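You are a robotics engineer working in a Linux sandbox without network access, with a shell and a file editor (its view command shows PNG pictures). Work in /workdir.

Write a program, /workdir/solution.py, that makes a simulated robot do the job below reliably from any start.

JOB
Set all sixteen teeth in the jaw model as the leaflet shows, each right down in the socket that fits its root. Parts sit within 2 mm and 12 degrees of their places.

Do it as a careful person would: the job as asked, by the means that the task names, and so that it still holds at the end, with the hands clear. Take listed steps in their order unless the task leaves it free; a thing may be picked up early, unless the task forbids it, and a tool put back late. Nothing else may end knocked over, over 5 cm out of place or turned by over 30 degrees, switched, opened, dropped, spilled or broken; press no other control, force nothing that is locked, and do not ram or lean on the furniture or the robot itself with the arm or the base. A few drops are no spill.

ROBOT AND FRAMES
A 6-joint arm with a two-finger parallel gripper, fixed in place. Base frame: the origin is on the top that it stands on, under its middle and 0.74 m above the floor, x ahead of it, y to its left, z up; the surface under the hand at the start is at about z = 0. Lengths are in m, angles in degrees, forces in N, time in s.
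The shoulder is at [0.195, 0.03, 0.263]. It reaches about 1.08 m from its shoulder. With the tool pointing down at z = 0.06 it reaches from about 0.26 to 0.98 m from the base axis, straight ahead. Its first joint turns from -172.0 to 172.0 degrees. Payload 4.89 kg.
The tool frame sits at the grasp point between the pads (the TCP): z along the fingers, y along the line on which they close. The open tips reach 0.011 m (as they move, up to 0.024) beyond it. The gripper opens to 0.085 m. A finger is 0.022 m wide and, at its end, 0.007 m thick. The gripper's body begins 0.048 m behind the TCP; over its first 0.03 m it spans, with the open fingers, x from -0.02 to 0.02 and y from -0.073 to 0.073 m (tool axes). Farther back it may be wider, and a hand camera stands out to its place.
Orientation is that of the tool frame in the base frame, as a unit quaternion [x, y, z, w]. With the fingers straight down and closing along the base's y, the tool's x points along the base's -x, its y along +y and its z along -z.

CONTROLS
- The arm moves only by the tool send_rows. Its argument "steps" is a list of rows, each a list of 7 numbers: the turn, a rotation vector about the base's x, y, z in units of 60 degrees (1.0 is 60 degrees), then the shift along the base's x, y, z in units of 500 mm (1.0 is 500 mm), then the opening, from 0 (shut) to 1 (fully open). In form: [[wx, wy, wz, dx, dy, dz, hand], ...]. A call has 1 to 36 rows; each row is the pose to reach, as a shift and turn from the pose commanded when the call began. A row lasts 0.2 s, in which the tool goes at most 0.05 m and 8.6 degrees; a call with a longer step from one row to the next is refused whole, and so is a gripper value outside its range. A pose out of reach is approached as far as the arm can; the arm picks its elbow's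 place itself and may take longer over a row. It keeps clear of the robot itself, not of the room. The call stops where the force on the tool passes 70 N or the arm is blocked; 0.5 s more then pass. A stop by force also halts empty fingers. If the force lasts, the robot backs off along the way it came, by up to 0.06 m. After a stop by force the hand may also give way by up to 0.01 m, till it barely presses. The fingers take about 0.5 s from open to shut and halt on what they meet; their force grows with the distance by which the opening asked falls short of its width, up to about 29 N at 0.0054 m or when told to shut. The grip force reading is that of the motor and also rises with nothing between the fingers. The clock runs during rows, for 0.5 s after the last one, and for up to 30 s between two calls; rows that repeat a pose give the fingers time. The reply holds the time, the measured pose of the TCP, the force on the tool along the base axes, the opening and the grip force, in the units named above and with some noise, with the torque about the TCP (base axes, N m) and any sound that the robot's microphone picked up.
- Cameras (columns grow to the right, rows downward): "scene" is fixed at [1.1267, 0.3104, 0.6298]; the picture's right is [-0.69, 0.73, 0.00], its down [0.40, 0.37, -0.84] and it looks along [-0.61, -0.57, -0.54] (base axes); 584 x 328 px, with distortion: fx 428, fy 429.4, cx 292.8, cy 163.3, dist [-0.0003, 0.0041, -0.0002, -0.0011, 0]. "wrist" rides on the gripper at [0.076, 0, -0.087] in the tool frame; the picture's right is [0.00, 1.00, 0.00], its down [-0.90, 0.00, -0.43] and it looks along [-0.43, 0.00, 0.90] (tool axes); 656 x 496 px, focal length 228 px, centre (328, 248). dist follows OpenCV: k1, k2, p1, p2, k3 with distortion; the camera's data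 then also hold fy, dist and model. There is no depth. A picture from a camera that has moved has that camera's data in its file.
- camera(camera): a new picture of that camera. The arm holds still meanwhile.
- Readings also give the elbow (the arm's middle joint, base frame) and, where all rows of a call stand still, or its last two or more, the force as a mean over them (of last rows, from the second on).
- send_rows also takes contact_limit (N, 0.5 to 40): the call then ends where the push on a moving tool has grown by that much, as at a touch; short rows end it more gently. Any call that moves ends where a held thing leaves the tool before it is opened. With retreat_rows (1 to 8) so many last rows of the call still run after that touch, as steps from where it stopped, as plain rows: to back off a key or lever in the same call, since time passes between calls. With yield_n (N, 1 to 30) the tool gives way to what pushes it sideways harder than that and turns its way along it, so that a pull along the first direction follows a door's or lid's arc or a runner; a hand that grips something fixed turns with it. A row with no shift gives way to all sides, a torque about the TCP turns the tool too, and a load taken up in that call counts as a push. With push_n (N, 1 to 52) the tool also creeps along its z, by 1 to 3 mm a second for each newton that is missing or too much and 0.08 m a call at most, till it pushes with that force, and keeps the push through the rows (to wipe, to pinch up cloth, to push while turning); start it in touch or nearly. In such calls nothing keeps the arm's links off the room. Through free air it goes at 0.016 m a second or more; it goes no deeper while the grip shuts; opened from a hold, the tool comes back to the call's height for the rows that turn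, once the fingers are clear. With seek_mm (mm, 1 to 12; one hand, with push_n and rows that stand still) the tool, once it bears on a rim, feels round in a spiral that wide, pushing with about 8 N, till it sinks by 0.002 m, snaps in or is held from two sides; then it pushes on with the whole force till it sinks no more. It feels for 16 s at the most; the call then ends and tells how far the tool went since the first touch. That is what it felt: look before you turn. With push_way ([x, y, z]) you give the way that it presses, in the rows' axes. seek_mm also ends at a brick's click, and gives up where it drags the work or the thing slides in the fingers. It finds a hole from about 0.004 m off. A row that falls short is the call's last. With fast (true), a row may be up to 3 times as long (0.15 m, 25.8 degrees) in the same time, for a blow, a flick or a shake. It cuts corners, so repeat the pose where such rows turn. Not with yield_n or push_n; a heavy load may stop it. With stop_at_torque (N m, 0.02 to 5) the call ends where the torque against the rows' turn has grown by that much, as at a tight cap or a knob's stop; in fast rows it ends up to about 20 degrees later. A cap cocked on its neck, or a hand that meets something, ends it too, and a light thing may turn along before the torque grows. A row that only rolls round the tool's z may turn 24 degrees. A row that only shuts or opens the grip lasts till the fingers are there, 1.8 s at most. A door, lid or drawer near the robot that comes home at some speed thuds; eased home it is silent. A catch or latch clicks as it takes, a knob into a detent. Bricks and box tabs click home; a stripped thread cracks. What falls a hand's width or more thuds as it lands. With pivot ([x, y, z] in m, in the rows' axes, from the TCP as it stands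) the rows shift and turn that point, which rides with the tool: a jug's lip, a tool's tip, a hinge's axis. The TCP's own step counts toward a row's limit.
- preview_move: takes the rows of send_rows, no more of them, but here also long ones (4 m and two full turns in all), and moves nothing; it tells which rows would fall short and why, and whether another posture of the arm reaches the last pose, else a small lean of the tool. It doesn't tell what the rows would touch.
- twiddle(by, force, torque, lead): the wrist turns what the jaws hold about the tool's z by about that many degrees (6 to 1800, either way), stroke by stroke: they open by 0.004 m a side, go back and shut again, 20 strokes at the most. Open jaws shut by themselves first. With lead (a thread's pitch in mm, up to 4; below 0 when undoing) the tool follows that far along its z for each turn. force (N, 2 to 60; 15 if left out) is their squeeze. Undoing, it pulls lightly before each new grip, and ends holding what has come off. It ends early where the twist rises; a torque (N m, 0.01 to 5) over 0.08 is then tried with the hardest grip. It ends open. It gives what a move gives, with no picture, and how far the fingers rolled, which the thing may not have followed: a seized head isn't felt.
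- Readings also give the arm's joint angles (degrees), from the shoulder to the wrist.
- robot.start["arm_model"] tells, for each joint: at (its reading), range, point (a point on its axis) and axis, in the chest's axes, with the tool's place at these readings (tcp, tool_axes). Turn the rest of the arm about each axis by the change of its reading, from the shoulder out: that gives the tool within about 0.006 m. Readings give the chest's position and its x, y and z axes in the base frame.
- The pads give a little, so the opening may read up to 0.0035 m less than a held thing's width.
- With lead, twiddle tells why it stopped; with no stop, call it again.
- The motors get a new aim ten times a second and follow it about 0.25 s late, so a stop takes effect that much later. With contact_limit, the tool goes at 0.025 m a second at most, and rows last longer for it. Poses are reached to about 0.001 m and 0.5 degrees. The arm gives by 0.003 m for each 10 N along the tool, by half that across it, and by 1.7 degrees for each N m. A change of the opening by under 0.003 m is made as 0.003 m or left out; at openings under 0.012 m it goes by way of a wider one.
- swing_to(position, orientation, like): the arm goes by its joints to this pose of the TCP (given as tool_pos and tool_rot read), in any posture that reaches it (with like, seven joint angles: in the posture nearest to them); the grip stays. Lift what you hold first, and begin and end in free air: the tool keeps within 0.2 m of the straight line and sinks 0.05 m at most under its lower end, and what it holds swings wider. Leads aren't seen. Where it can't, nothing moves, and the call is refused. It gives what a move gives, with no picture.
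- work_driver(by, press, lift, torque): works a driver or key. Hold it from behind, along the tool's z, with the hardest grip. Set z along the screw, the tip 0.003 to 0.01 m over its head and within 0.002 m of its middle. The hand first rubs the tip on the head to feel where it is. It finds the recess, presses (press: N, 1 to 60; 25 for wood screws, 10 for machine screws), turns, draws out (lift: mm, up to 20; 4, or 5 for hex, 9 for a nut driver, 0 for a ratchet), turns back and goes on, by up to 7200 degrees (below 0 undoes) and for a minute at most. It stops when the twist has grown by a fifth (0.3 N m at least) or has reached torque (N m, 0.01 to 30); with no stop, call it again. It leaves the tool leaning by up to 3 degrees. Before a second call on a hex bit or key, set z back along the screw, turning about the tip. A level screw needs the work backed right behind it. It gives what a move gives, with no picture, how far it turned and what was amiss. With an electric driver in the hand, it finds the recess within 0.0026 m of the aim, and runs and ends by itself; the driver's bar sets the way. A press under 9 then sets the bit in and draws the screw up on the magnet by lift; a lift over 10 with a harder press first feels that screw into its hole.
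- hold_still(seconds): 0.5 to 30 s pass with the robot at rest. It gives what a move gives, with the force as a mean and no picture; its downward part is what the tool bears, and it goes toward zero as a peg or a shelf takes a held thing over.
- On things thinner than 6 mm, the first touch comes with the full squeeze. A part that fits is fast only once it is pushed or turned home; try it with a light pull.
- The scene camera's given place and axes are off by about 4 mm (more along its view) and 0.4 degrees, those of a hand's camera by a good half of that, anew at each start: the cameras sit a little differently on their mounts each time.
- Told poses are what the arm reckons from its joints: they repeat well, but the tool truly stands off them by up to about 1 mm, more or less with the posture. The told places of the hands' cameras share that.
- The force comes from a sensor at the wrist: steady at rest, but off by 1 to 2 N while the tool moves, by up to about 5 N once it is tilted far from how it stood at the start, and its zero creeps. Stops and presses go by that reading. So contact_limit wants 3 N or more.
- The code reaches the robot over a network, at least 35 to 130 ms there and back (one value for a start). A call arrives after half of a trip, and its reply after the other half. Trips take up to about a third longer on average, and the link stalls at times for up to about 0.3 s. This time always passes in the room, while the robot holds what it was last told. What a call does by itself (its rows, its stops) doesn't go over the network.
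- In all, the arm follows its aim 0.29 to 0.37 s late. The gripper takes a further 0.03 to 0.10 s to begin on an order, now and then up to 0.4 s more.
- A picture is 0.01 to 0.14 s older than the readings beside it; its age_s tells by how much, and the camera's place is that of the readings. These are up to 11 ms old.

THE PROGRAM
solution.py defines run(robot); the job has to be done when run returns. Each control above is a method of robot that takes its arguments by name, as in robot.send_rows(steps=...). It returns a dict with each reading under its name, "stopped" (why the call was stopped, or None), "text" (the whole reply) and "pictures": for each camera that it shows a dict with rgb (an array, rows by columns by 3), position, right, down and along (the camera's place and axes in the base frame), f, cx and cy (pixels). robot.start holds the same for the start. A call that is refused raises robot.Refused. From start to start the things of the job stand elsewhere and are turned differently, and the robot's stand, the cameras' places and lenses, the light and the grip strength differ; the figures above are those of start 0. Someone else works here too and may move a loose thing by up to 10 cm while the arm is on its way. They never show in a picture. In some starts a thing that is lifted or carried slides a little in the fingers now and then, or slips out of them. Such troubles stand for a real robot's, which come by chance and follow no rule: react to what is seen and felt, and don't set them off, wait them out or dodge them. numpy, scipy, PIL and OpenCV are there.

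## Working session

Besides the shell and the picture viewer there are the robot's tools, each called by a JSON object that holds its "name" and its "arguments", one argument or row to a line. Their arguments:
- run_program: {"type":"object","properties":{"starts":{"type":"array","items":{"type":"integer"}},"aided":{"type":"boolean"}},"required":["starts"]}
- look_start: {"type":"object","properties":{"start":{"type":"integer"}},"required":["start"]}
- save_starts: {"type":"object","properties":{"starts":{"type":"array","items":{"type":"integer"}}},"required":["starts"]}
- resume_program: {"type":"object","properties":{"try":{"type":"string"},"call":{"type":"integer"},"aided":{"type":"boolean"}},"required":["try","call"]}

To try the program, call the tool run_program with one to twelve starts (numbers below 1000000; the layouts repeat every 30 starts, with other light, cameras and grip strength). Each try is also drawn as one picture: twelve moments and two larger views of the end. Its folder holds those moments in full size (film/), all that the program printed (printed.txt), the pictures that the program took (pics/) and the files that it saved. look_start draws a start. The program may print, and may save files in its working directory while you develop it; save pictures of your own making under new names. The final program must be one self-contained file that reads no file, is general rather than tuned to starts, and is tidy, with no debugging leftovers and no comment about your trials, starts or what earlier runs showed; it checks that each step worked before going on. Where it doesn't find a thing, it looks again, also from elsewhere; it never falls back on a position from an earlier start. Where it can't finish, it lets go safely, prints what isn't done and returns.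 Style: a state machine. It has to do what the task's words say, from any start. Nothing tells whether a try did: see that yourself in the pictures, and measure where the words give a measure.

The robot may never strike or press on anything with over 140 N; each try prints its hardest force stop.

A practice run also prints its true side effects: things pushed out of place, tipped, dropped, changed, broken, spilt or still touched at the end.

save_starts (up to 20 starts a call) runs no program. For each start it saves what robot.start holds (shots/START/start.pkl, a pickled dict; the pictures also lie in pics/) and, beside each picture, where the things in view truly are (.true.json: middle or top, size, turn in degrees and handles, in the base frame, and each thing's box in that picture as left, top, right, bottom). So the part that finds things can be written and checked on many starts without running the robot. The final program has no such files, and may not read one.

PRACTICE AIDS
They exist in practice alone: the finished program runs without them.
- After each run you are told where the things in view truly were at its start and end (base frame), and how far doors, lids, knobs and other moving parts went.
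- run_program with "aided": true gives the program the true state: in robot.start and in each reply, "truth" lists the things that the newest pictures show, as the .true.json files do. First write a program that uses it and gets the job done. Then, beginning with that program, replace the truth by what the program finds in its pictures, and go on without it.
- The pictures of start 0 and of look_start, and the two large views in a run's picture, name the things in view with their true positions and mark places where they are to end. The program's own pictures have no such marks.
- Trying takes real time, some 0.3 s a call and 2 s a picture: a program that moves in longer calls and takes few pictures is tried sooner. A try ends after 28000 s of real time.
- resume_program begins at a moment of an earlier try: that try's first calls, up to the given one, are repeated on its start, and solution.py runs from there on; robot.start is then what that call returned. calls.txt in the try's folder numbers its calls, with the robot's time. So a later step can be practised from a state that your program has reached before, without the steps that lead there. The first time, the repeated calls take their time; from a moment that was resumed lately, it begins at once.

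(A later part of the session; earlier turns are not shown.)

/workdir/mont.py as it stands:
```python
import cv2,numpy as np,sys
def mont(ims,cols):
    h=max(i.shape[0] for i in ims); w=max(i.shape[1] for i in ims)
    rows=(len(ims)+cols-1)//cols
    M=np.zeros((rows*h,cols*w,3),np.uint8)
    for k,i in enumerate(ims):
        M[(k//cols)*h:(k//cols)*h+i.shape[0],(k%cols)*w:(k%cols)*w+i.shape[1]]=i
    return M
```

View /workdir/runs/003_start1/pics/000_wrist.png

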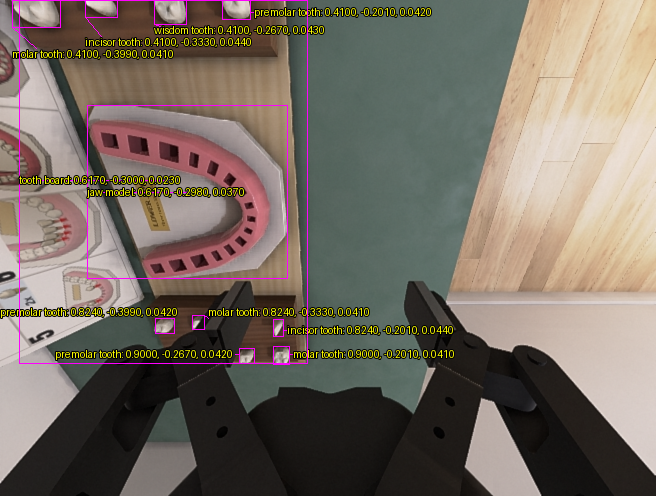

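```bash
cd /workdir; python3 -c "
import json
t=json.load(open('shots/1/pics/000_scene.true.json'))['things']
for x in t[-4:]: print(x)
"; ls -R runs | head -30
```

```text
{'name': 'molar tooth', 'centre': [0.41, -0.399, 0.041], 'size': [0.033, 0.031, 0.053], 'yaw': -180.0, 'tilt': 0, 'foot_top_z': [0.014, 0.067], 'box': [261, 113, 272, 124]}
{'name': 'premolar tooth', 'centre': [0.334, -0.399, 0.042], 'size': [0.021, 0.024, 0.056], 'yaw': 180.0, 'tilt': 0, 'foot_top_z': [0.014, 0.07], 'box': [276, 101, 284, 110]}
{'name': 'jaw model', 'centre': [0.617, -0.298, 0.037], 'size': [0.252, 0.24, 0.056], 'yaw': -180.0, 'tilt': 0, 'foot_top_z': [0.009, 0.065], 'box': [195, 139, 304, 226]}
{'name': 'tooth board', 'centre': [0.617, -0.3, 0.023], 'size': [0.7, 0.28, 0.045], 'yaw': -180.0, 'tilt': 0, 'foot_top_z': [0.0, 0.045], 'box': [119, 99, 354, 330]}
runs:
003_start1

runs/003_start1:
pics

runs/003_start1/pics:
000_scene.json
000_scene.png
000_wrist.json
000_wrist.png
```

```bash
cd /workdir; cat > devlib.py <<'E'
import numpy as np, pickle
from scipy.spatial.transform import Rotation as Rot
R0=Rot.from_quat([0,1,0,0])
def down(yaw,pitch=0):
    return Rot.from_euler('z',yaw,degrees=True)*Rot.from_euler('y',-pitch,degrees=True)*R0
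class Arm:
    def __init__(s,robot):
        s.r=robot; s.last=robot.start; s.g=min(1.0,s.last['grip_width']/0.085); s.log=[]
        s.p=np.array(s.last['tool_pos']); s.R=Rot.from_quat(s.last['tool_rot'])
    def move(s,p,R=None,g=None,step=0.04,hold=1,**kw):
        R=s.R if R is None else R
        if g is not None: s.g=g
        p=np.array(p,float)
        while True:
            d=p-s.p; w=(R*s.R.inv()).as_rotvec(degrees=True)
            n=int(max(1,np.ceil(np.linalg.norm(d)/step),np.ceil(np.linalg.norm(w)/8)))
            m=min(n,36-hold)
            rows=[list(w*k/n/60)+list(d*k/n/.5)+[s.g] for k in range(1,m+1)]
            rows+= [rows[-1]]*hold
            s.last=s.r.send_rows(steps=[[float(v) for v in r] for r in rows],**kw)
            s.p=s.p+d*m/n; s.R=Rot.from_rotvec(w*m/n,degrees=True)*s.R
            if s.last['stopped']:
                print('STOP',s.last['text'])
                s.p=np.array(s.last['tool_pos']); s.R=Rot.from_quat(s.last['tool_rot'])
                return s.last
            if m==n: return s.last
    def pic(s,tag,cam='wrist'):
        r=s.r.camera(camera=cam); s.log.append((tag,r)); 
        print(tag,r['time'],r['tool_pos'],s.p.round(4),r['tool_rot'],r['joint angles'],r['grip_width'])
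        return r
    def save(s):
        pickle.dump(s.log,open('log.pkl','wb'))
E
cat devlib.py > solution.py; cat >> solution.py <<'E'
def run(robot):
    a=Arm(robot)
    a.move([a.p[0],a.p[1],0.36])
    a.move([0.617,-0.25,0.36])
    r=a.move([0.617,-0.25,0.25]); print(r['text']); print(r.keys(), r['pictures'].keys())
    a.pic('jaw')
    a.move([0.617,-0.3,0.13]); a.pic('jaw0')
    a.move([0.617,-0.3,0.13],down(-90)); a.pic('jaw-90')
    a.move([0.617,-0.36,0.2],down(-90,25)); a.pic('leaf')
    for x in (0.72,0.617,0.51):
        a.move([x,-0.44,0.2],down(-90,25)); a.pic('leafA')
        a.move([x,-0.42,0.11],down(-90,25)); a.pic('leafB')
        a.move([x,-0.42,0.2],down(-90,25))
    a.move([0.617,-0.3,0.2],down(0))
    a.move([0.617,-0.3,0.13],down(90)); a.pic('jaw90')
    a.move([0.617,-0.3,0.13],down(0))
    a.move([0.41,-0.3,0.12],down(0)); a.pic('rackA')
    a.move([0.41,-0.3,0.12],down(-90)); a.pic('rackA-90')
    a.move([0.41,-0.3,0.12],down(0))
    a.move([0.88,-0.3,0.12],down(0)); a.pic('rackB')
    a.move([0.88,-0.3,0.12],down(-90)); a.pic('rackB-90')
    a.move([0.88,-0.3,0.25],down(0))
    a.save()
E
```

```text
(no output)
```

{"name": "run_program", "arguments": {
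  "starts": [0],
  "aided": true
}}

```text
start 0: the program crashed; ended at 6 s after 4 calls; force stops 0; side effects: none; picture: runs/004_start0/film.png
truly, at the start (base frame, m): molar tooth middle [0.9, -0.201, 0.041], turned -180.0 degrees; incisor tooth middle [0.824, -0.201, 0.044], turned -180.0 degrees; premolar tooth middle [0.9, -0.267, 0.042], turned -180.0 degrees; wisdom tooth middle [0.824, -0.267, 0.043], turned -180.0 degrees; canine tooth middle [0.9, -0.333, 0.045], turned -180.0 degrees; molar tooth middle [0.824, -0.333, 0.041], turned -180.0 degrees; incisor tooth middle [0.9, -0.399, 0.044], turned -180.0 degrees; premolar tooth middle [0.824, -0.399, 0.042], turned -180.0 degrees; premolar tooth middle [0.41, -0.201, 0.042], turned -180.0 degrees; molar tooth middle [0.334, -0.201, 0.041], turned -180.0 degrees; wisdom tooth middle [0.41, -0.267, 0.043], turned -180.0 degrees; incisor tooth middle [0.334, -0.267, 0.044], turned -180.0 degrees; incisor tooth middle [0.41, -0.333, 0.044], turned -180.0 degrees; canine tooth middle [0.334, -0.333, 0.045], turned -180.0 degrees; molar tooth middle [0.41, -0.399, 0.041], turned -180.0 degrees; premolar tooth middle [0.334, -0.399, 0.042], turned -180.0 degrees
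truly, at the end (base frame, m): molar tooth middle [0.9, -0.201, 0.041], turned -180.0 degrees; incisor tooth middle [0.824, -0.201, 0.044], turned -180.0 degrees; premolar tooth middle [0.9, -0.267, 0.042], turned -180.0 degrees; wisdom tooth middle [0.824, -0.267, 0.043], turned -180.0 degrees; canine tooth middle [0.9, -0.333, 0.045], turned -180.0 degrees; molar tooth middle [0.824, -0.333, 0.041], turned -180.0 degrees; incisor tooth middle [0.9, -0.399, 0.044], turned -180.0 degrees; premolar tooth middle [0.824, -0.399, 0.042], turned -180.0 degrees; premolar tooth middle [0.41, -0.201, 0.042], turned -180.0 degrees; molar tooth middle [0.334, -0.201, 0.041], turned -180.0 degrees; wisdom tooth middle [0.41, -0.267, 0.043], turned -180.0 degrees; incisor tooth middle [0.334, -0.267, 0.044], turned -180.0 degrees; incisor tooth middle [0.41, -0.333, 0.044], turned -180.0 degrees; canine tooth middle [0.334, -0.333, 0.045], turned -180.0 degrees; molar tooth middle [0.41, -0.399, 0.041], turned -180.0 degrees; premolar tooth middle [0.334, -0.399, 0.042], turned -180.0 degrees
time: 6.1
tool_pos: [0.6171, -0.2494, 0.25]
tool_rot: [0.0, 1.0, 0.0, 0.0]
wrist_force: [-0.1, -0.1, 0.3]
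moment: [0.02, -0.02, 0.0]
grip_width: 0.0853
grip_force: 0.1
joint angles: [-36.8, 19.6, 0.0, 96.3, 115.9, 90.0, -36.8]
elbow: [0.1788, -0.0799, 0.6631]
joints allow a turn about the tool's z of: [210.0, -130.0]
chest position: [-0.0001, 0.0, 0.2631]
chest axes: [[1.0, 0.0, 0.0], [0.0, 1.0, 0.0], [0.0, 0.0, 1.0]]
dict_keys(['stopped', 'text', 'time', 'tool_pos', 'tool_rot', 'wrist_force', 'moment', 'grip_width', 'grip_force', 'joint angles', 'elbow', "joints allow a turn about the tool's z of", 'chest position', 'chest axes', 'truth', 'pictures']) dict_keys([])
Traceback (most recent call last):
  File "solution.py", line 38, in run
    a.pic('jaw')
    ~~~~~^^^^^^^
  File "solution.py", line 29, in pic
    print(tag,r['time'],r['tool_pos'],s.p.round(4),r['tool_rot'],r['joint angles'],r['grip_width'])
              ~^^^^^^^^
KeyError: 'time'
```

```bash
cd /workdir; python3 - <<'E'
for f in ('devlib.py','solution.py'):
    s=open(f).read()
    s=s.replace("r=s.r.camera(camera=cam); s.log.append((tag,r)); ","c=s.r.camera(camera=cam); r=dict(s.last); r.update(c); s.log.append((tag,r))\n        if len(s.log)==1: print(c.keys(),c['text'])")
    open(f,'w').write(s)
E
```

```text
(no output)
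```

{"name": "run_program", "arguments": {
  "starts": [0],
  "aided": true
}}

```text
start 0: the program ran to its end; ended at 58 s after 39 calls; force stops 0; side effects: none; picture: runs/005_start0/film.png
truly, at the start (base frame, m): molar tooth middle [0.9, -0.201, 0.041], turned -180.0 degrees; incisor tooth middle [0.824, -0.201, 0.044], turned -180.0 degrees; premolar tooth middle [0.9, -0.267, 0.042], turned -180.0 degrees; wisdom tooth middle [0.824, -0.267, 0.043], turned -180.0 degrees; canine tooth middle [0.9, -0.333, 0.045], turned -180.0 degrees; molar tooth middle [0.824, -0.333, 0.041], turned -180.0 degrees; incisor tooth middle [0.9, -0.399, 0.044], turned -180.0 degrees; premolar tooth middle [0.824, -0.399, 0.042], turned -180.0 degrees; premolar tooth middle [0.41, -0.201, 0.042], turned -180.0 degrees; molar tooth middle [0.334, -0.201, 0.041], turned -180.0 degrees; wisdom tooth middle [0.41, -0.267, 0.043], turned -180.0 degrees; incisor tooth middle [0.334, -0.267, 0.044], turned -180.0 degrees; incisor tooth middle [0.41, -0.333, 0.044], turned -180.0 degrees; canine tooth middle [0.334, -0.333, 0.045], turned -180.0 degrees; molar tooth middle [0.41, -0.399, 0.041], turned -180.0 degrees; premolar tooth middle [0.334, -0.399, 0.042], turned -180.0 degrees
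truly, at the end (base frame, m): molar tooth middle [0.9, -0.201, 0.041], turned -180.0 degrees; incisor tooth middle [0.824, -0.201, 0.044], turned -180.0 degrees; premolar tooth middle [0.9, -0.267, 0.042], turned -180.0 degrees; wisdom tooth middle [0.824, -0.267, 0.043], turned -180.0 degrees; canine tooth middle [0.9, -0.333, 0.045], turned -180.0 degrees; molar tooth middle [0.824, -0.333, 0.041], turned -180.0 degrees; incisor tooth middle [0.9, -0.399, 0.044], turned -180.0 degrees; premolar tooth middle [0.824, -0.399, 0.042], turned -180.0 degrees; premolar tooth middle [0.41, -0.201, 0.042], turned -180.0 degrees; molar tooth middle [0.334, -0.201, 0.041], turned -180.0 degrees; wisdom tooth middle [0.41, -0.267, 0.043], turned -180.0 degrees; incisor tooth middle [0.334, -0.267, 0.044], turned -180.0 degrees; incisor tooth middle [0.41, -0.333, 0.044], turned -180.0 degrees; canine tooth middle [0.334, -0.333, 0.045], turned -180.0 degrees; molar tooth middle [0.41, -0.399, 0.041], turned -180.0 degrees; premolar tooth middle [0.334, -0.399, 0.042], turned -180.0 degrees
f: [210.0, -130.0]
chest position: [-0.0001, 0.0, 0.2631]
chest axes: [[1.0, 0.0, 0.0], [0.0, 1.0, 0.0], [0.0, 0.0, 1.0]]
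dict_keys(['stopped', 'text', 'time', 'tool_pos', 'tool_rot', 'wrist_force', 'moment', 'grip_width', 'grip_force', 'joint angles', 'elbow', "joints allow a turn about the tool's z of", 'chest position', 'chest axes', 'truth', 'pictures']) dict_keys([])
dict_keys(['stopped', 'text', 'taken', 'truth', 'pictures']) taken
jaw 6.1 [0.6171, -0.2494, 0.25] [ 0.617 -0.25   0.25 ] [0.0, 1.0, 0.0, 0.0] [-36.8, 19.6, 0.0, 96.3, 115.9, 90.0, -36.8] 0.0853
jaw0 7.9 [0.6169, -0.3001, 0.1298] [ 0.617 -0.3    0.13 ] [0.0, 1.0, 0.0, 0.0] [-40.6, 31.2, 0.0, 99.3, 130.5, 90.0, -40.5] 0.0853
jaw-90 11.4 [0.6171, -0.3001, 0.1299] [ 0.617 -0.3    0.13 ] [0.707, 0.707, -0.001, 0.0] [-40.5, 31.3, 0.0, 99.2, 130.5, 90.1, 49.5] 0.0853
leaf 13.3 [0.6168, -0.3602, 0.2007] [ 0.617 -0.36   0.2  ] [0.689, 0.692, -0.152, 0.152] [-37.5, 27.7, 0.0, 101.2, 144.6, 109.4, 49.6] 0.0853
leafA 15.2 [0.7197, -0.4402, 0.2] [ 0.72 -0.44  0.2 ] [0.69, 0.69, -0.152, 0.154] [-37.6, 42.5, 0.0, 75.7, 134.1, 109.5, 49.6] 0.0853
leafB 16.9 [0.7198, -0.4198, 0.1097] [ 0.72 -0.42  0.11] [0.69, 0.691, -0.153, 0.154] [-36.2, 48.2, 0.0, 80.4, 144.1, 109.9, 50.9] 0.0853
leafA 20.1 [0.6166, -0.44, 0.1998] [ 0.617 -0.44   0.2  ] [0.69, 0.691, -0.152, 0.154] [-43.1, 32.2, 0.0, 94.4, 144.4, 107.9, 43.9] 0.0853
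leafB 21.8 [0.6167, -0.4205, 0.1099] [ 0.617 -0.42   0.11 ] [0.69, 0.69, -0.153, 0.154] [-41.8, 39.4, 0.0, 98.8, 155.6, 108.3, 45.3] 0.0853
leafA 25.0 [0.51, -0.4402, 0.1999] [ 0.51 -0.44  0.2 ] [0.69, 0.69, -0.152, 0.154] [-50.7, 23.1, 0.0, 110.2, 153.3, 105.4, 36.5] 0.0853
leafB 26.7 [0.5098, -0.4197, 0.1099] [ 0.51 -0.42  0.11] [0.69, 0.69, -0.153, 0.154] [-49.3, 31.9, 0.0, 114.9, 166.4, 106.0, 37.8] 0.0853
jaw90 35.1 [0.6172, -0.2998, 0.1302] [ 0.617 -0.3    0.13 ] [-0.706, 0.708, 0.0, 0.0] [-40.5, 31.2, 0.0, 99.3, 130.5, 90.0, -130.4] 0.0853
rackA 40.8 [0.41, -0.2998, 0.1202] [ 0.41 -0.3   0.12] [-0.001, 1.0, -0.001, 0.0] [-57.5, 14.2, 0.0, 128.8, 143.1, 90.0, -57.5] 0.0853
rackA-90 44.3 [0.4102, -0.2998, 0.1198] [ 0.41 -0.3   0.12] [0.707, 0.707, -0.001, -0.001] [-57.4, 14.3, 0.0, 128.6, 142.8, 90.2, 32.6] 0.0853
rackB 51.1 [0.8799, -0.2995, 0.12] [ 0.88 -0.3   0.12] [0.003, 1.0, -0.001, 0.0] [-28.9, 63.7, 0.0, 39.5, 103.2, 90.1, -28.6] 0.0853
rackB-90 54.6 [0.8796, -0.2996, 0.1199] [ 0.88 -0.3   0.12] [0.707, 0.707, -0.002, -0.002] [-28.9, 63.8, 0.0, 39.1, 102.8, 90.2, 61.1] 0.0853
```

```bash
cd /workdir; ls runs/005_start0 runs/005_start0/pics | head -70; cat runs/005_start0/calls.txt | head; python3 -c "
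from mont import *
import pickle
L=pickle.load(open('runs/005_start0/log.pkl','rb'))
ims=[r['pictures']['wrist']['rgb'][:,:,::-1] for t,r in L]
cv2.imwrite('v/a.png',mont([ims[i][:340] for i in (4,6,8,5,7,9)],3))
cv2.imwrite('v/b.png',mont([ims[i] for i in (1,2,10,11,12,13)],3))
"
```

```text
runs/005_start0:
calls.txt
film
film.png
log.pkl
pics
printed.txt
solution.py

runs/005_start0/pics:
000_scene.json
000_scene.png
000_wrist.json
000_wrist.png
005_wrist.json
005_wrist.png
007_wrist.json
007_wrist.png
010_wrist.json
010_wrist.png
012_wrist.json
012_wrist.png
014_wrist.json
014_wrist.png
017_wrist.json
017_wrist.png
020_wrist.json
020_wrist.png
022_wrist.json
022_wrist.png
026_wrist.json
026_wrist.png
028_wrist.json
028_wrist.png
034_wrist.json
034_wrist.png
038_wrist.json
038_wrist.png
040_wrist.json
040_wrist.png
044_wrist.json
044_wrist.png
047_wrist.json
047_wrist.png
1 1.5 s send_rows
2 4.5 s send_rows
3 6.1 s send_rows
4 6.2 s camera
5 7.9 s send_rows
6 8.0 s camera
7 11.4 s send_rows
8 11.5 s camera
9 13.3 s send_rows
10 13.4 s camera
```

View /workdir/v/a.png

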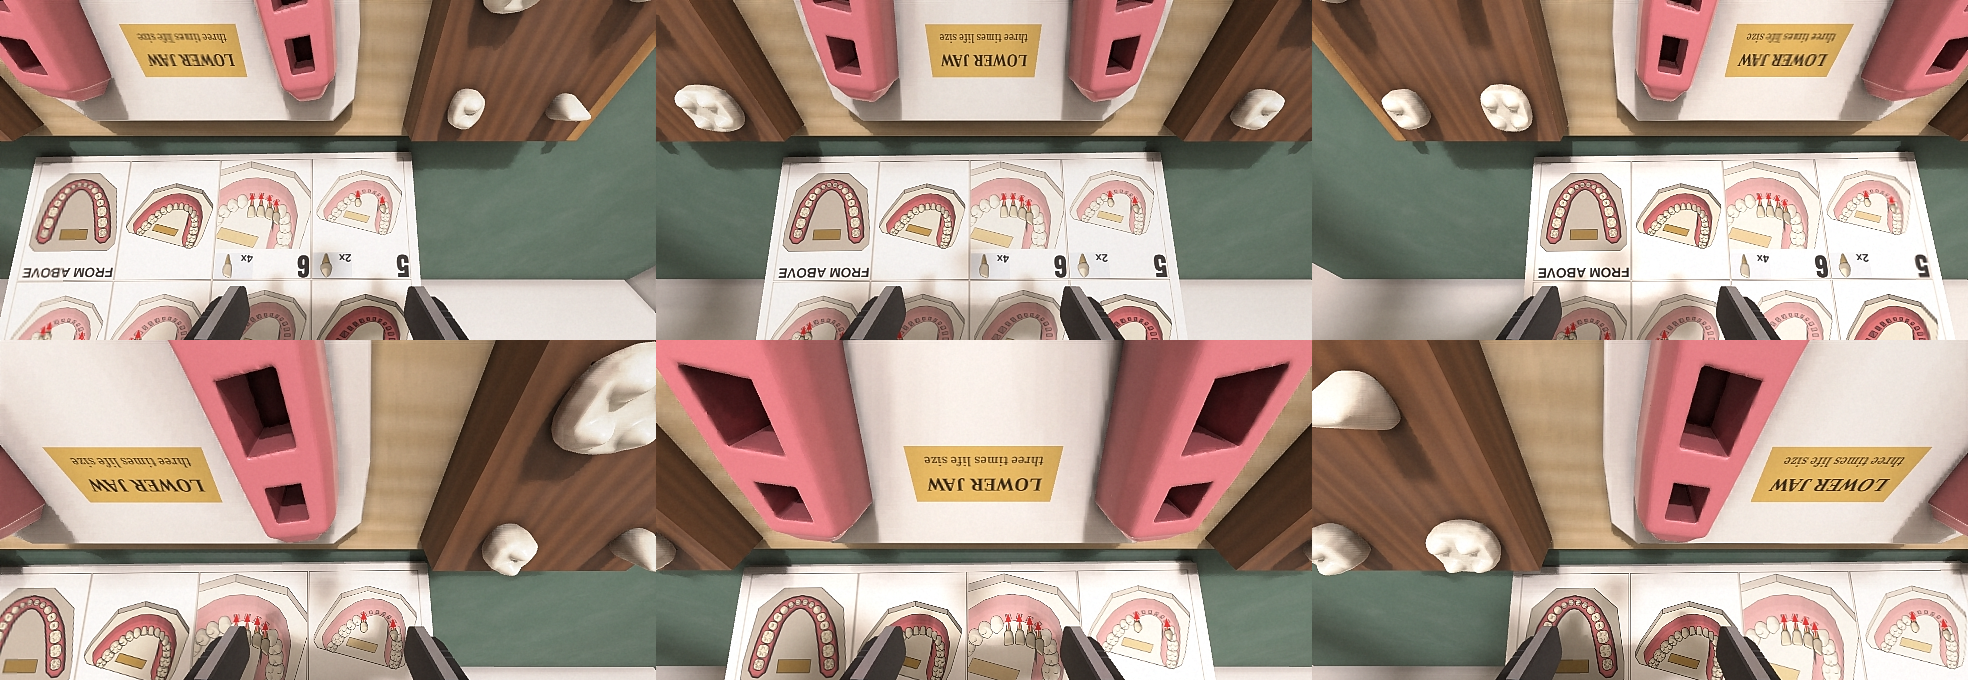

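View /workdir/v/b.png

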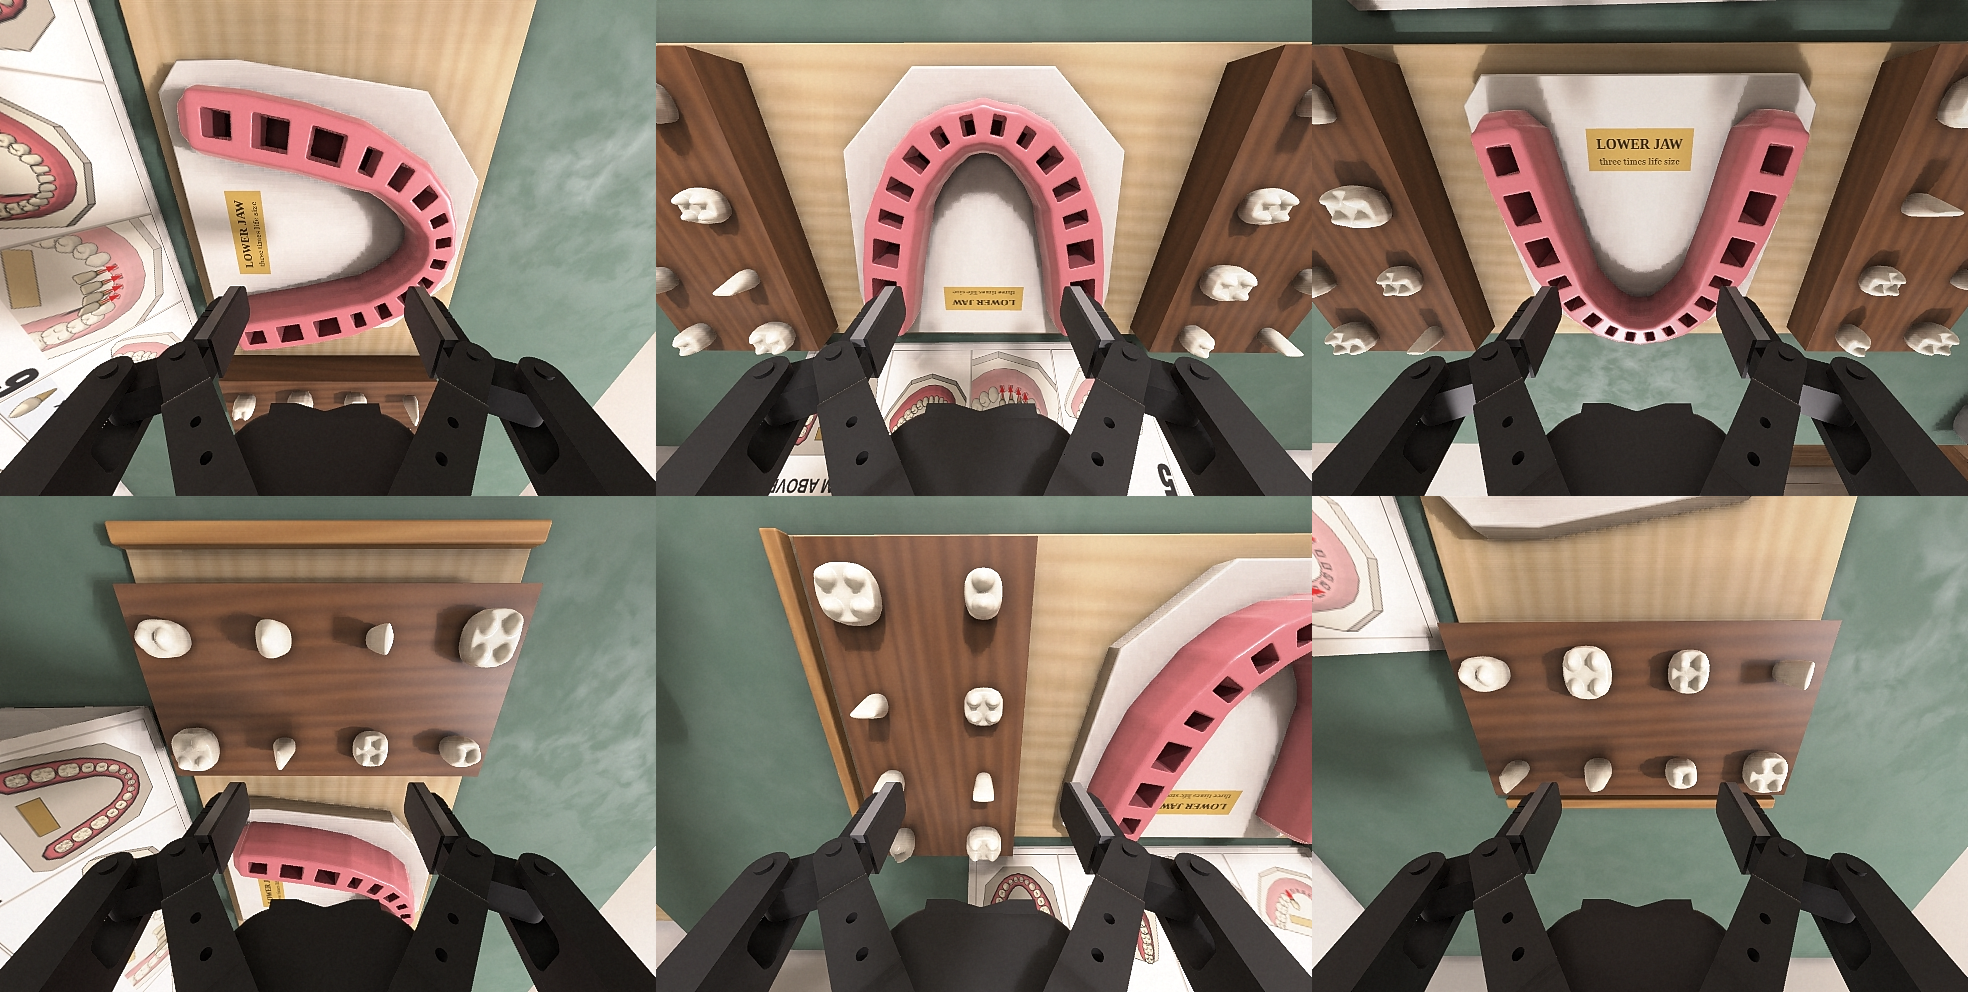

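```bash
cd /workdir; cat > geo.py <<'E'
import numpy as np
def ray(p,u,v):
    d=p['along']+p['right']*(u-p['cx'])/p['f']+p['down']*(v-p['cy'])/p.get('fy',p['f'])
    return d/np.linalg.norm(d)
def tri(obs):
    A=np.zeros((3,3));b=np.zeros(3)
    for p,u,v in obs:
        d=ray(p,u,v);M=np.eye(3)-np.outer(d,d);A+=M;b+=M@p['position']
    return np.linalg.solve(A,b)
def proj(p,X):
    d=np.asarray(X)-p['position'];z=d@p['along']
    return np.stack([p['cx']+p['f']*(d@p['right'])/z,p['cy']+p.get('fy',p['f'])*(d@p['down'])/z],-1)
E
python3 -c "
from geo import *
import pickle
L=pickle.load(open('runs/005_start0/log.pkl','rb'))
P=[r['pictures']['wrist'] for t,r in L]
print('bl',tri([(P[4],36,157),(P[6],784-656,157),(P[8],1535-1312,157)]))
print('br',tri([(P[4],411,153),(P[6],1161-656,153),(P[8],1913-1312,153)]))
print('6',tri([(P[4],303,266),(P[6],1063-656,266),(P[8],1823-1312,266)]))
S=[pickle.load(open(f'shots/{s}/start.pkl','rb'))['pictures']['scene'] for s in (0,11,3)]
print('tl',tri([(S[0],78,85),(S[1],1591-1168,1046-984),(S[2],82,521-328)]))
print('tr',tri([(S[0],229,41),(S[1],1703-1168,1119-984),(S[2],178,412-328)]))
"
```

```text
bl [ 0.39248973 -0.46714961  0.00425228]
br [ 0.8113853  -0.46170288  0.00661931]
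6 [ 0.69526341 -0.52314845  0.11460037]
tl [ 0.83287729 -0.64161977  0.25904982]
tr [ 0.40953748 -0.61681286  0.25821356]
```

```bash
cd /workdir; cat devlib.py > solution.py; cat >> solution.py <<'E'
def campose(c,R):
    return np.array(c)-R.apply([0.076,0,-0.087])
def run(robot):
    a=Arm(robot)
    a.move([a.p[0],a.p[1],0.36])
    a.move([0.617,-0.25,0.36])
    R=down(-90,40)
    n=np.array([0,.86,.51]); s=np.array([0,-.51,.86]); o=np.array([0,-0.465,0.005])
    for x in (0.76,0.66,0.56,0.46):
        a.move(campose(o+[x,0,0]+s*0.2+n*0.15,R),R); a.pic('leaf')
    R=down(90,-35)
    a.move([0.5,-0.35,0.25],down(0))
    a.move([0.5,-0.35,0.25],R)
    for x in (0.45,0.55,0.65):
        a.move(campose(o+[x,0,0]+s*0.175+n*0.085,R),R); a.pic('leaf2')
    a.move([0.6,-0.3,0.25],R)
    a.move([0.6,-0.3,0.25],down(0))
    R=down(0,30)
    a.move([0.4,-0.3,0.2],R)
    for y in (-0.399,-0.333,-0.267,-0.201):
        a.move(campose([0.28,y,0.135],R),R); a.pic('A1')
    for y in (-0.201,-0.267,-0.333,-0.399):
        a.move(campose([0.356,y,0.135],R),R); a.pic('A2')
    a.move([0.41,-0.3,0.2],down(0))
    R=down(-90,30)
    a.move([0.41,-0.2,0.2],R)
    for x,y in ((0.41,-0.201),(0.41,-0.267),(0.41,-0.333),(0.334,-0.333),(0.334,-0.201)):
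        a.move(campose([x,y+0.054,0.135],R),R); a.pic('A3')
    a.move([0.41,-0.3,0.25],down(0))
    a.save()
E
```

```text
(no output)
```

{"name": "run_program", "arguments": {
  "starts": [0]
}}

```text
start 0: the program ran to its end; ended at 63 s after 50 calls; force stops 0; side effects: none; picture: runs/006_start0/film.png
truly, at the start (base frame, m): molar tooth middle [0.9, -0.201, 0.041], turned -180.0 degrees; incisor tooth middle [0.824, -0.201, 0.044], turned -180.0 degrees; premolar tooth middle [0.9, -0.267, 0.042], turned -180.0 degrees; wisdom tooth middle [0.824, -0.267, 0.043], turned -180.0 degrees; canine tooth middle [0.9, -0.333, 0.045], turned -180.0 degrees; molar tooth middle [0.824, -0.333, 0.041], turned -180.0 degrees; incisor tooth middle [0.9, -0.399, 0.044], turned -180.0 degrees; premolar tooth middle [0.824, -0.399, 0.042], turned -180.0 degrees; premolar tooth middle [0.41, -0.201, 0.042], turned -180.0 degrees; molar tooth middle [0.334, -0.201, 0.041], turned -180.0 degrees; wisdom tooth middle [0.41, -0.267, 0.043], turned -180.0 degrees; incisor tooth middle [0.334, -0.267, 0.044], turned -180.0 degrees; incisor tooth middle [0.41, -0.333, 0.044], turned -180.0 degrees; canine tooth middle [0.334, -0.333, 0.045], turned -180.0 degrees; molar tooth middle [0.41, -0.399, 0.041], turned -180.0 degrees; premolar tooth middle [0.334, -0.399, 0.042], turned -180.0 degrees
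truly, at the end (base frame, m): molar tooth middle [0.9, -0.201, 0.041], turned -180.0 degrees; incisor tooth middle [0.824, -0.201, 0.044], turned -180.0 degrees; premolar tooth middle [0.9, -0.267, 0.042], turned -180.0 degrees; wisdom tooth middle [0.824, -0.267, 0.043], turned -180.0 degrees; canine tooth middle [0.9, -0.333, 0.045], turned -180.0 degrees; molar tooth middle [0.824, -0.333, 0.041], turned -180.0 degrees; incisor tooth middle [0.9, -0.399, 0.044], turned -180.0 degrees; premolar tooth middle [0.824, -0.399, 0.042], turned -180.0 degrees; premolar tooth middle [0.41, -0.201, 0.042], turned -180.0 degrees; molar tooth middle [0.334, -0.201, 0.041], turned -180.0 degrees; wisdom tooth middle [0.41, -0.267, 0.043], turned -180.0 degrees; incisor tooth middle [0.334, -0.267, 0.044], turned -180.0 degrees; incisor tooth middle [0.41, -0.333, 0.044], turned -180.0 degrees; canine tooth middle [0.334, -0.333, 0.045], turned -180.0 degrees; molar tooth middle [0.41, -0.399, 0.041], turned -180.0 degrees; premolar tooth middle [0.334, -0.399, 0.042], turned -180.0 degrees
-0.243, 0.243] [-50.5, 33.9, 0.0, 95.7, 162.7, 114.2, 32.2] 0.0853
leaf 13.1 [0.4596, -0.5516, 0.2356] [ 0.46   -0.5521  0.2357] [0.664, 0.664, -0.243, 0.243] [-58.5, 26.7, 0.0, 109.0, 171.5, 109.7, 25.1] 0.0853
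leaf2 22.3 [0.4501, -0.4688, 0.0841] [ 0.45   -0.4688  0.084 ] [-0.674, 0.676, -0.211, -0.212] [-55.4, 38.1, 0.0, 120.2, 188.0, 109.0, -150.4] 0.0853
leaf2 24.0 [0.55, -0.4682, 0.0841] [ 0.55   -0.4688  0.084 ] [-0.674, 0.676, -0.21, -0.213] [-47.0, 42.7, 0.0, 106.8, 176.3, 113.1, -142.5] 0.0853
leaf2 25.7 [0.6499, -0.4685, 0.0837] [ 0.65   -0.4688  0.084 ] [-0.674, 0.676, -0.21, -0.213] [-40.6, 49.0, 0.0, 91.1, 164.3, 115.8, -136.1] 0.0853
A1 35.5 [0.3887, -0.3991, 0.0971] [ 0.3893 -0.399   0.0977] [-0.001, 0.966, 0.0, 0.26] [-79.9, 23.3, 0.0, 132.3, 161.4, 60.4, -78.5] 0.0853
A1 37.0 [0.3894, -0.3327, 0.0973] [ 0.3893 -0.333   0.0977] [-0.001, 0.966, -0.001, 0.26] [-77.9, 19.1, 0.0, 141.5, 167.7, 60.7, -76.2] 0.0853
A1 38.5 [0.3892, -0.2669, 0.0979] [ 0.3893 -0.267   0.0977] [-0.001, 0.966, -0.001, 0.26] [-75.4, 15.6, 0.0, 150.1, 174.1, 61.0, -73.4] 0.0853
A1 40.0 [0.3894, -0.201, 0.0978] [ 0.3893 -0.201   0.0977] [-0.001, 0.966, -0.001, 0.26] [-71.6, 13.3, 0.0, 157.9, 181.7, 61.6, -69.1] 0.0853
A2 41.5 [0.4657, -0.2011, 0.0976] [ 0.4653 -0.201   0.0977] [-0.002, 0.966, 0.0, 0.259] [-57.9, 20.3, 0.0, 148.2, 185.6, 64.9, -54.2] 0.0853
A2 43.0 [0.4647, -0.2672, 0.0976] [ 0.4653 -0.267   0.0977] [-0.002, 0.966, 0.0, 0.26] [-63.4, 21.7, 0.0, 141.7, 178.0, 63.4, -60.1] 0.0853
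A2 44.4 [0.4647, -0.3333, 0.0976] [ 0.4653 -0.333   0.0977] [-0.002, 0.966, 0.0, 0.26] [-67.5, 24.3, 0.0, 134.2, 171.0, 62.4, -64.5] 0.0853
A2 45.9 [0.4651, -0.399, 0.0974] [ 0.4653 -0.399   0.0977] [-0.002, 0.966, 0.0, 0.26] [-70.4, 27.8, 0.0, 125.8, 164.6, 61.8, -67.8] 0.0853
A3 52.8 [0.4097, -0.2562, 0.0975] [ 0.41   -0.2563  0.0977] [0.683, 0.683, -0.182, 0.183] [-42.2, 23.3, 0.0, 143.7, 188.1, 111.6, 43.7] 0.0853
A3 54.2 [0.4096, -0.3218, 0.0976] [ 0.41   -0.3223  0.0977] [0.683, 0.683, -0.182, 0.183] [-49.4, 25.8, 0.0, 138.9, 188.3, 108.9, 36.6] 0.0853
A3 55.8 [0.4096, -0.3886, 0.0971] [ 0.41   -0.3883  0.0977] [0.683, 0.684, -0.181, 0.182] [-55.2, 28.7, 0.0, 132.7, 186.6, 106.4, 31.0] 0.0853
A3 57.2 [0.3343, -0.3878, 0.0979] [ 0.334  -0.3883  0.0977] [0.683, 0.683, -0.182, 0.183] [-64.8, 26.1, 0.0, 141.8, 195.4, 102.1, 22.1] 0.0853
A3 59.1 [0.3339, -0.2561, 0.0975] [ 0.334  -0.2563  0.0977] [0.683, 0.683, -0.182, 0.184] [-52.4, 22.0, 0.0, 154.5, 201.1, 107.7, 33.7] 0.0853
```

```bash
cd /workdir; python3 -c "
from mont import *
from geo import *
import pickle
L=pickle.load(open('runs/006_start0/log.pkl','rb'))
P=[r['pictures']['wrist'] for t,r in L]
n=np.array([0,.86,.51]); s=np.array([0,-.51,.86]); o=np.array([0,-0.465,0.005])
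def rect(p,x0,x1,s0,s1,k):
    X,S=np.meshgrid(np.arange(x0,x1,-1/k),np.arange(s1,s0,-1/k))
    uv=proj(p,o+X[...,None]*[1,0,0]+S[...,None]*s).astype('f')
    return cv2.remap(p['rgb'][:,:,::-1].copy(),uv[...,0],uv[...,1],cv2.INTER_CUBIC)
a=[rect(P[i],x+.065,x-.065,.02,.15,5000) for i,x in ((6,.65),(5,.55),(4,.45))]
b=[rect(P[i],x+.065,x-.065,.14,.27,3700) for i,x in enumerate((0.76,0.66,0.56,0.46))]
cv2.imwrite('v/a.png',mont([np.hstack(b),np.hstack(a)],1))
T=[(0.334,y) for y in (-0.399,-0.333,-0.267,-0.201)]+[(0.41,y) for y in (-0.201,-0.267,-0.333,-0.399)]+[(0.41,-0.201),(0.41,-0.267),(0.41,-0.333),(0.334,-0.333),(0.334,-0.201)]
ims=[]
for p,t in zip(P[7:],T):
    u,v=proj(p,[*t,.058]).round().astype(int)
    ims.append(cv2.resize(p['rgb'][v-55:v+55,u-55:u+55,::-1],None,fx=3,fy=3,interpolation=cv2.INTER_CUBIC))
cv2.imwrite('v/b.png',mont(ims,5))
"
```

```text
(no output)
```

View /workdir/v/a.png

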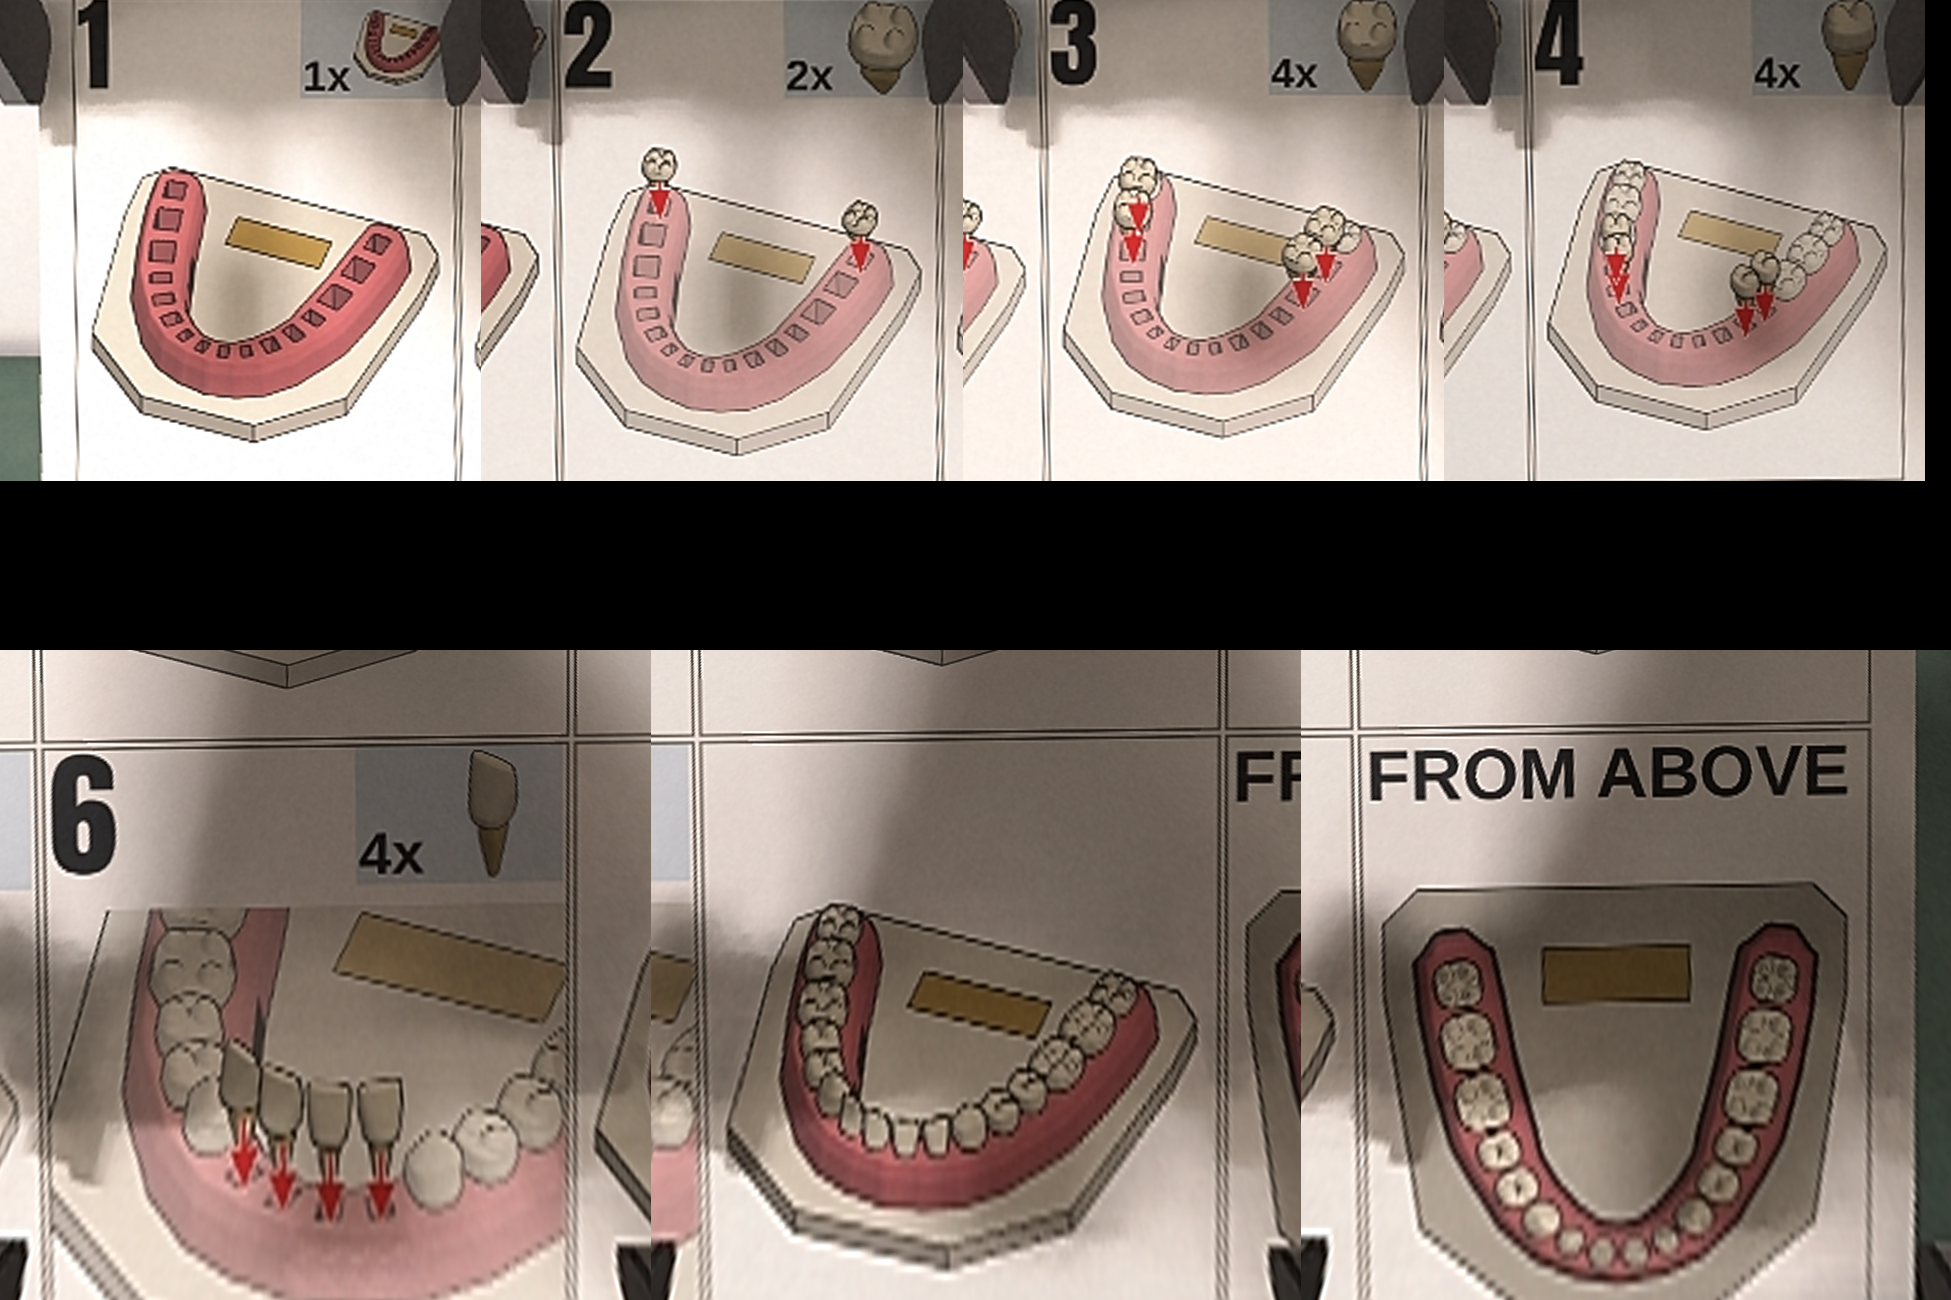

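View /workdir/v/b.png

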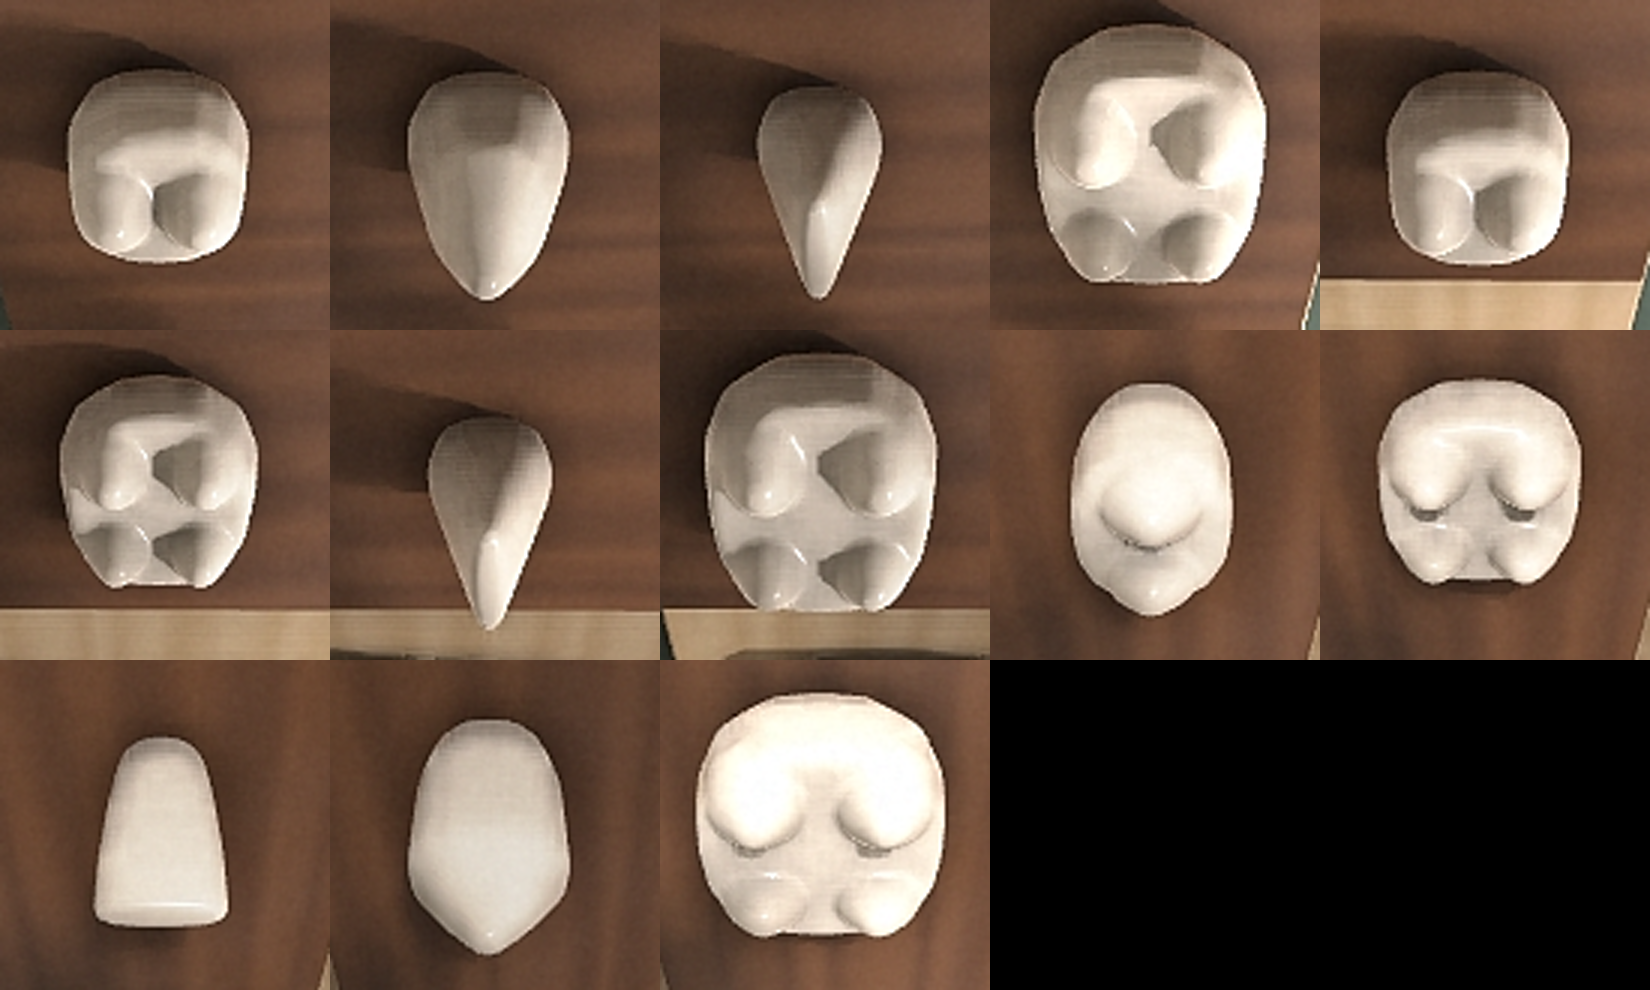

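```bash
cd /workdir
python3 -c "
from mont import *
from geo import *
import pickle
L=pickle.load(open('runs/005_start0/log.pkl','rb'))
P=[r['pictures']['wrist'] for t,r in L]
def rect(p,z,k=3000):
    X,Y=np.meshgrid(np.arange(.507,.727,1/k),np.arange(-.19,-.42,-1/k))
    uv=proj(p,np.stack([X,Y,X*0+z],-1)).astype('f')
    return cv2.remap(p['rgb'][:,:,::-1].copy(),uv[...,0],uv[...,1],cv2.INTER_CUBIC)
cv2.imwrite('v/a.png',mont([rect(P[i],.065) for i in (1,2,10)],3))
print(L[1][1]['truth'][-2:] if isinstance(L[1][1]['truth'],list) else L[1][1]['truth'].keys())
"
```

```text
[{'name': 'molar tooth', 'centre': [0.41, -0.399, 0.041], 'size': [0.033, 0.031, 0.053], 'yaw': -180.0, 'tilt': 0, 'foot_top_z': [0.014, 0.067]}, {'name': 'premolar tooth', 'centre': [0.334, -0.399, 0.042], 'size': [0.021, 0.024, 0.056], 'yaw': -180.0, 'tilt': 0, 'foot_top_z': [0.014, 0.07]}]
```

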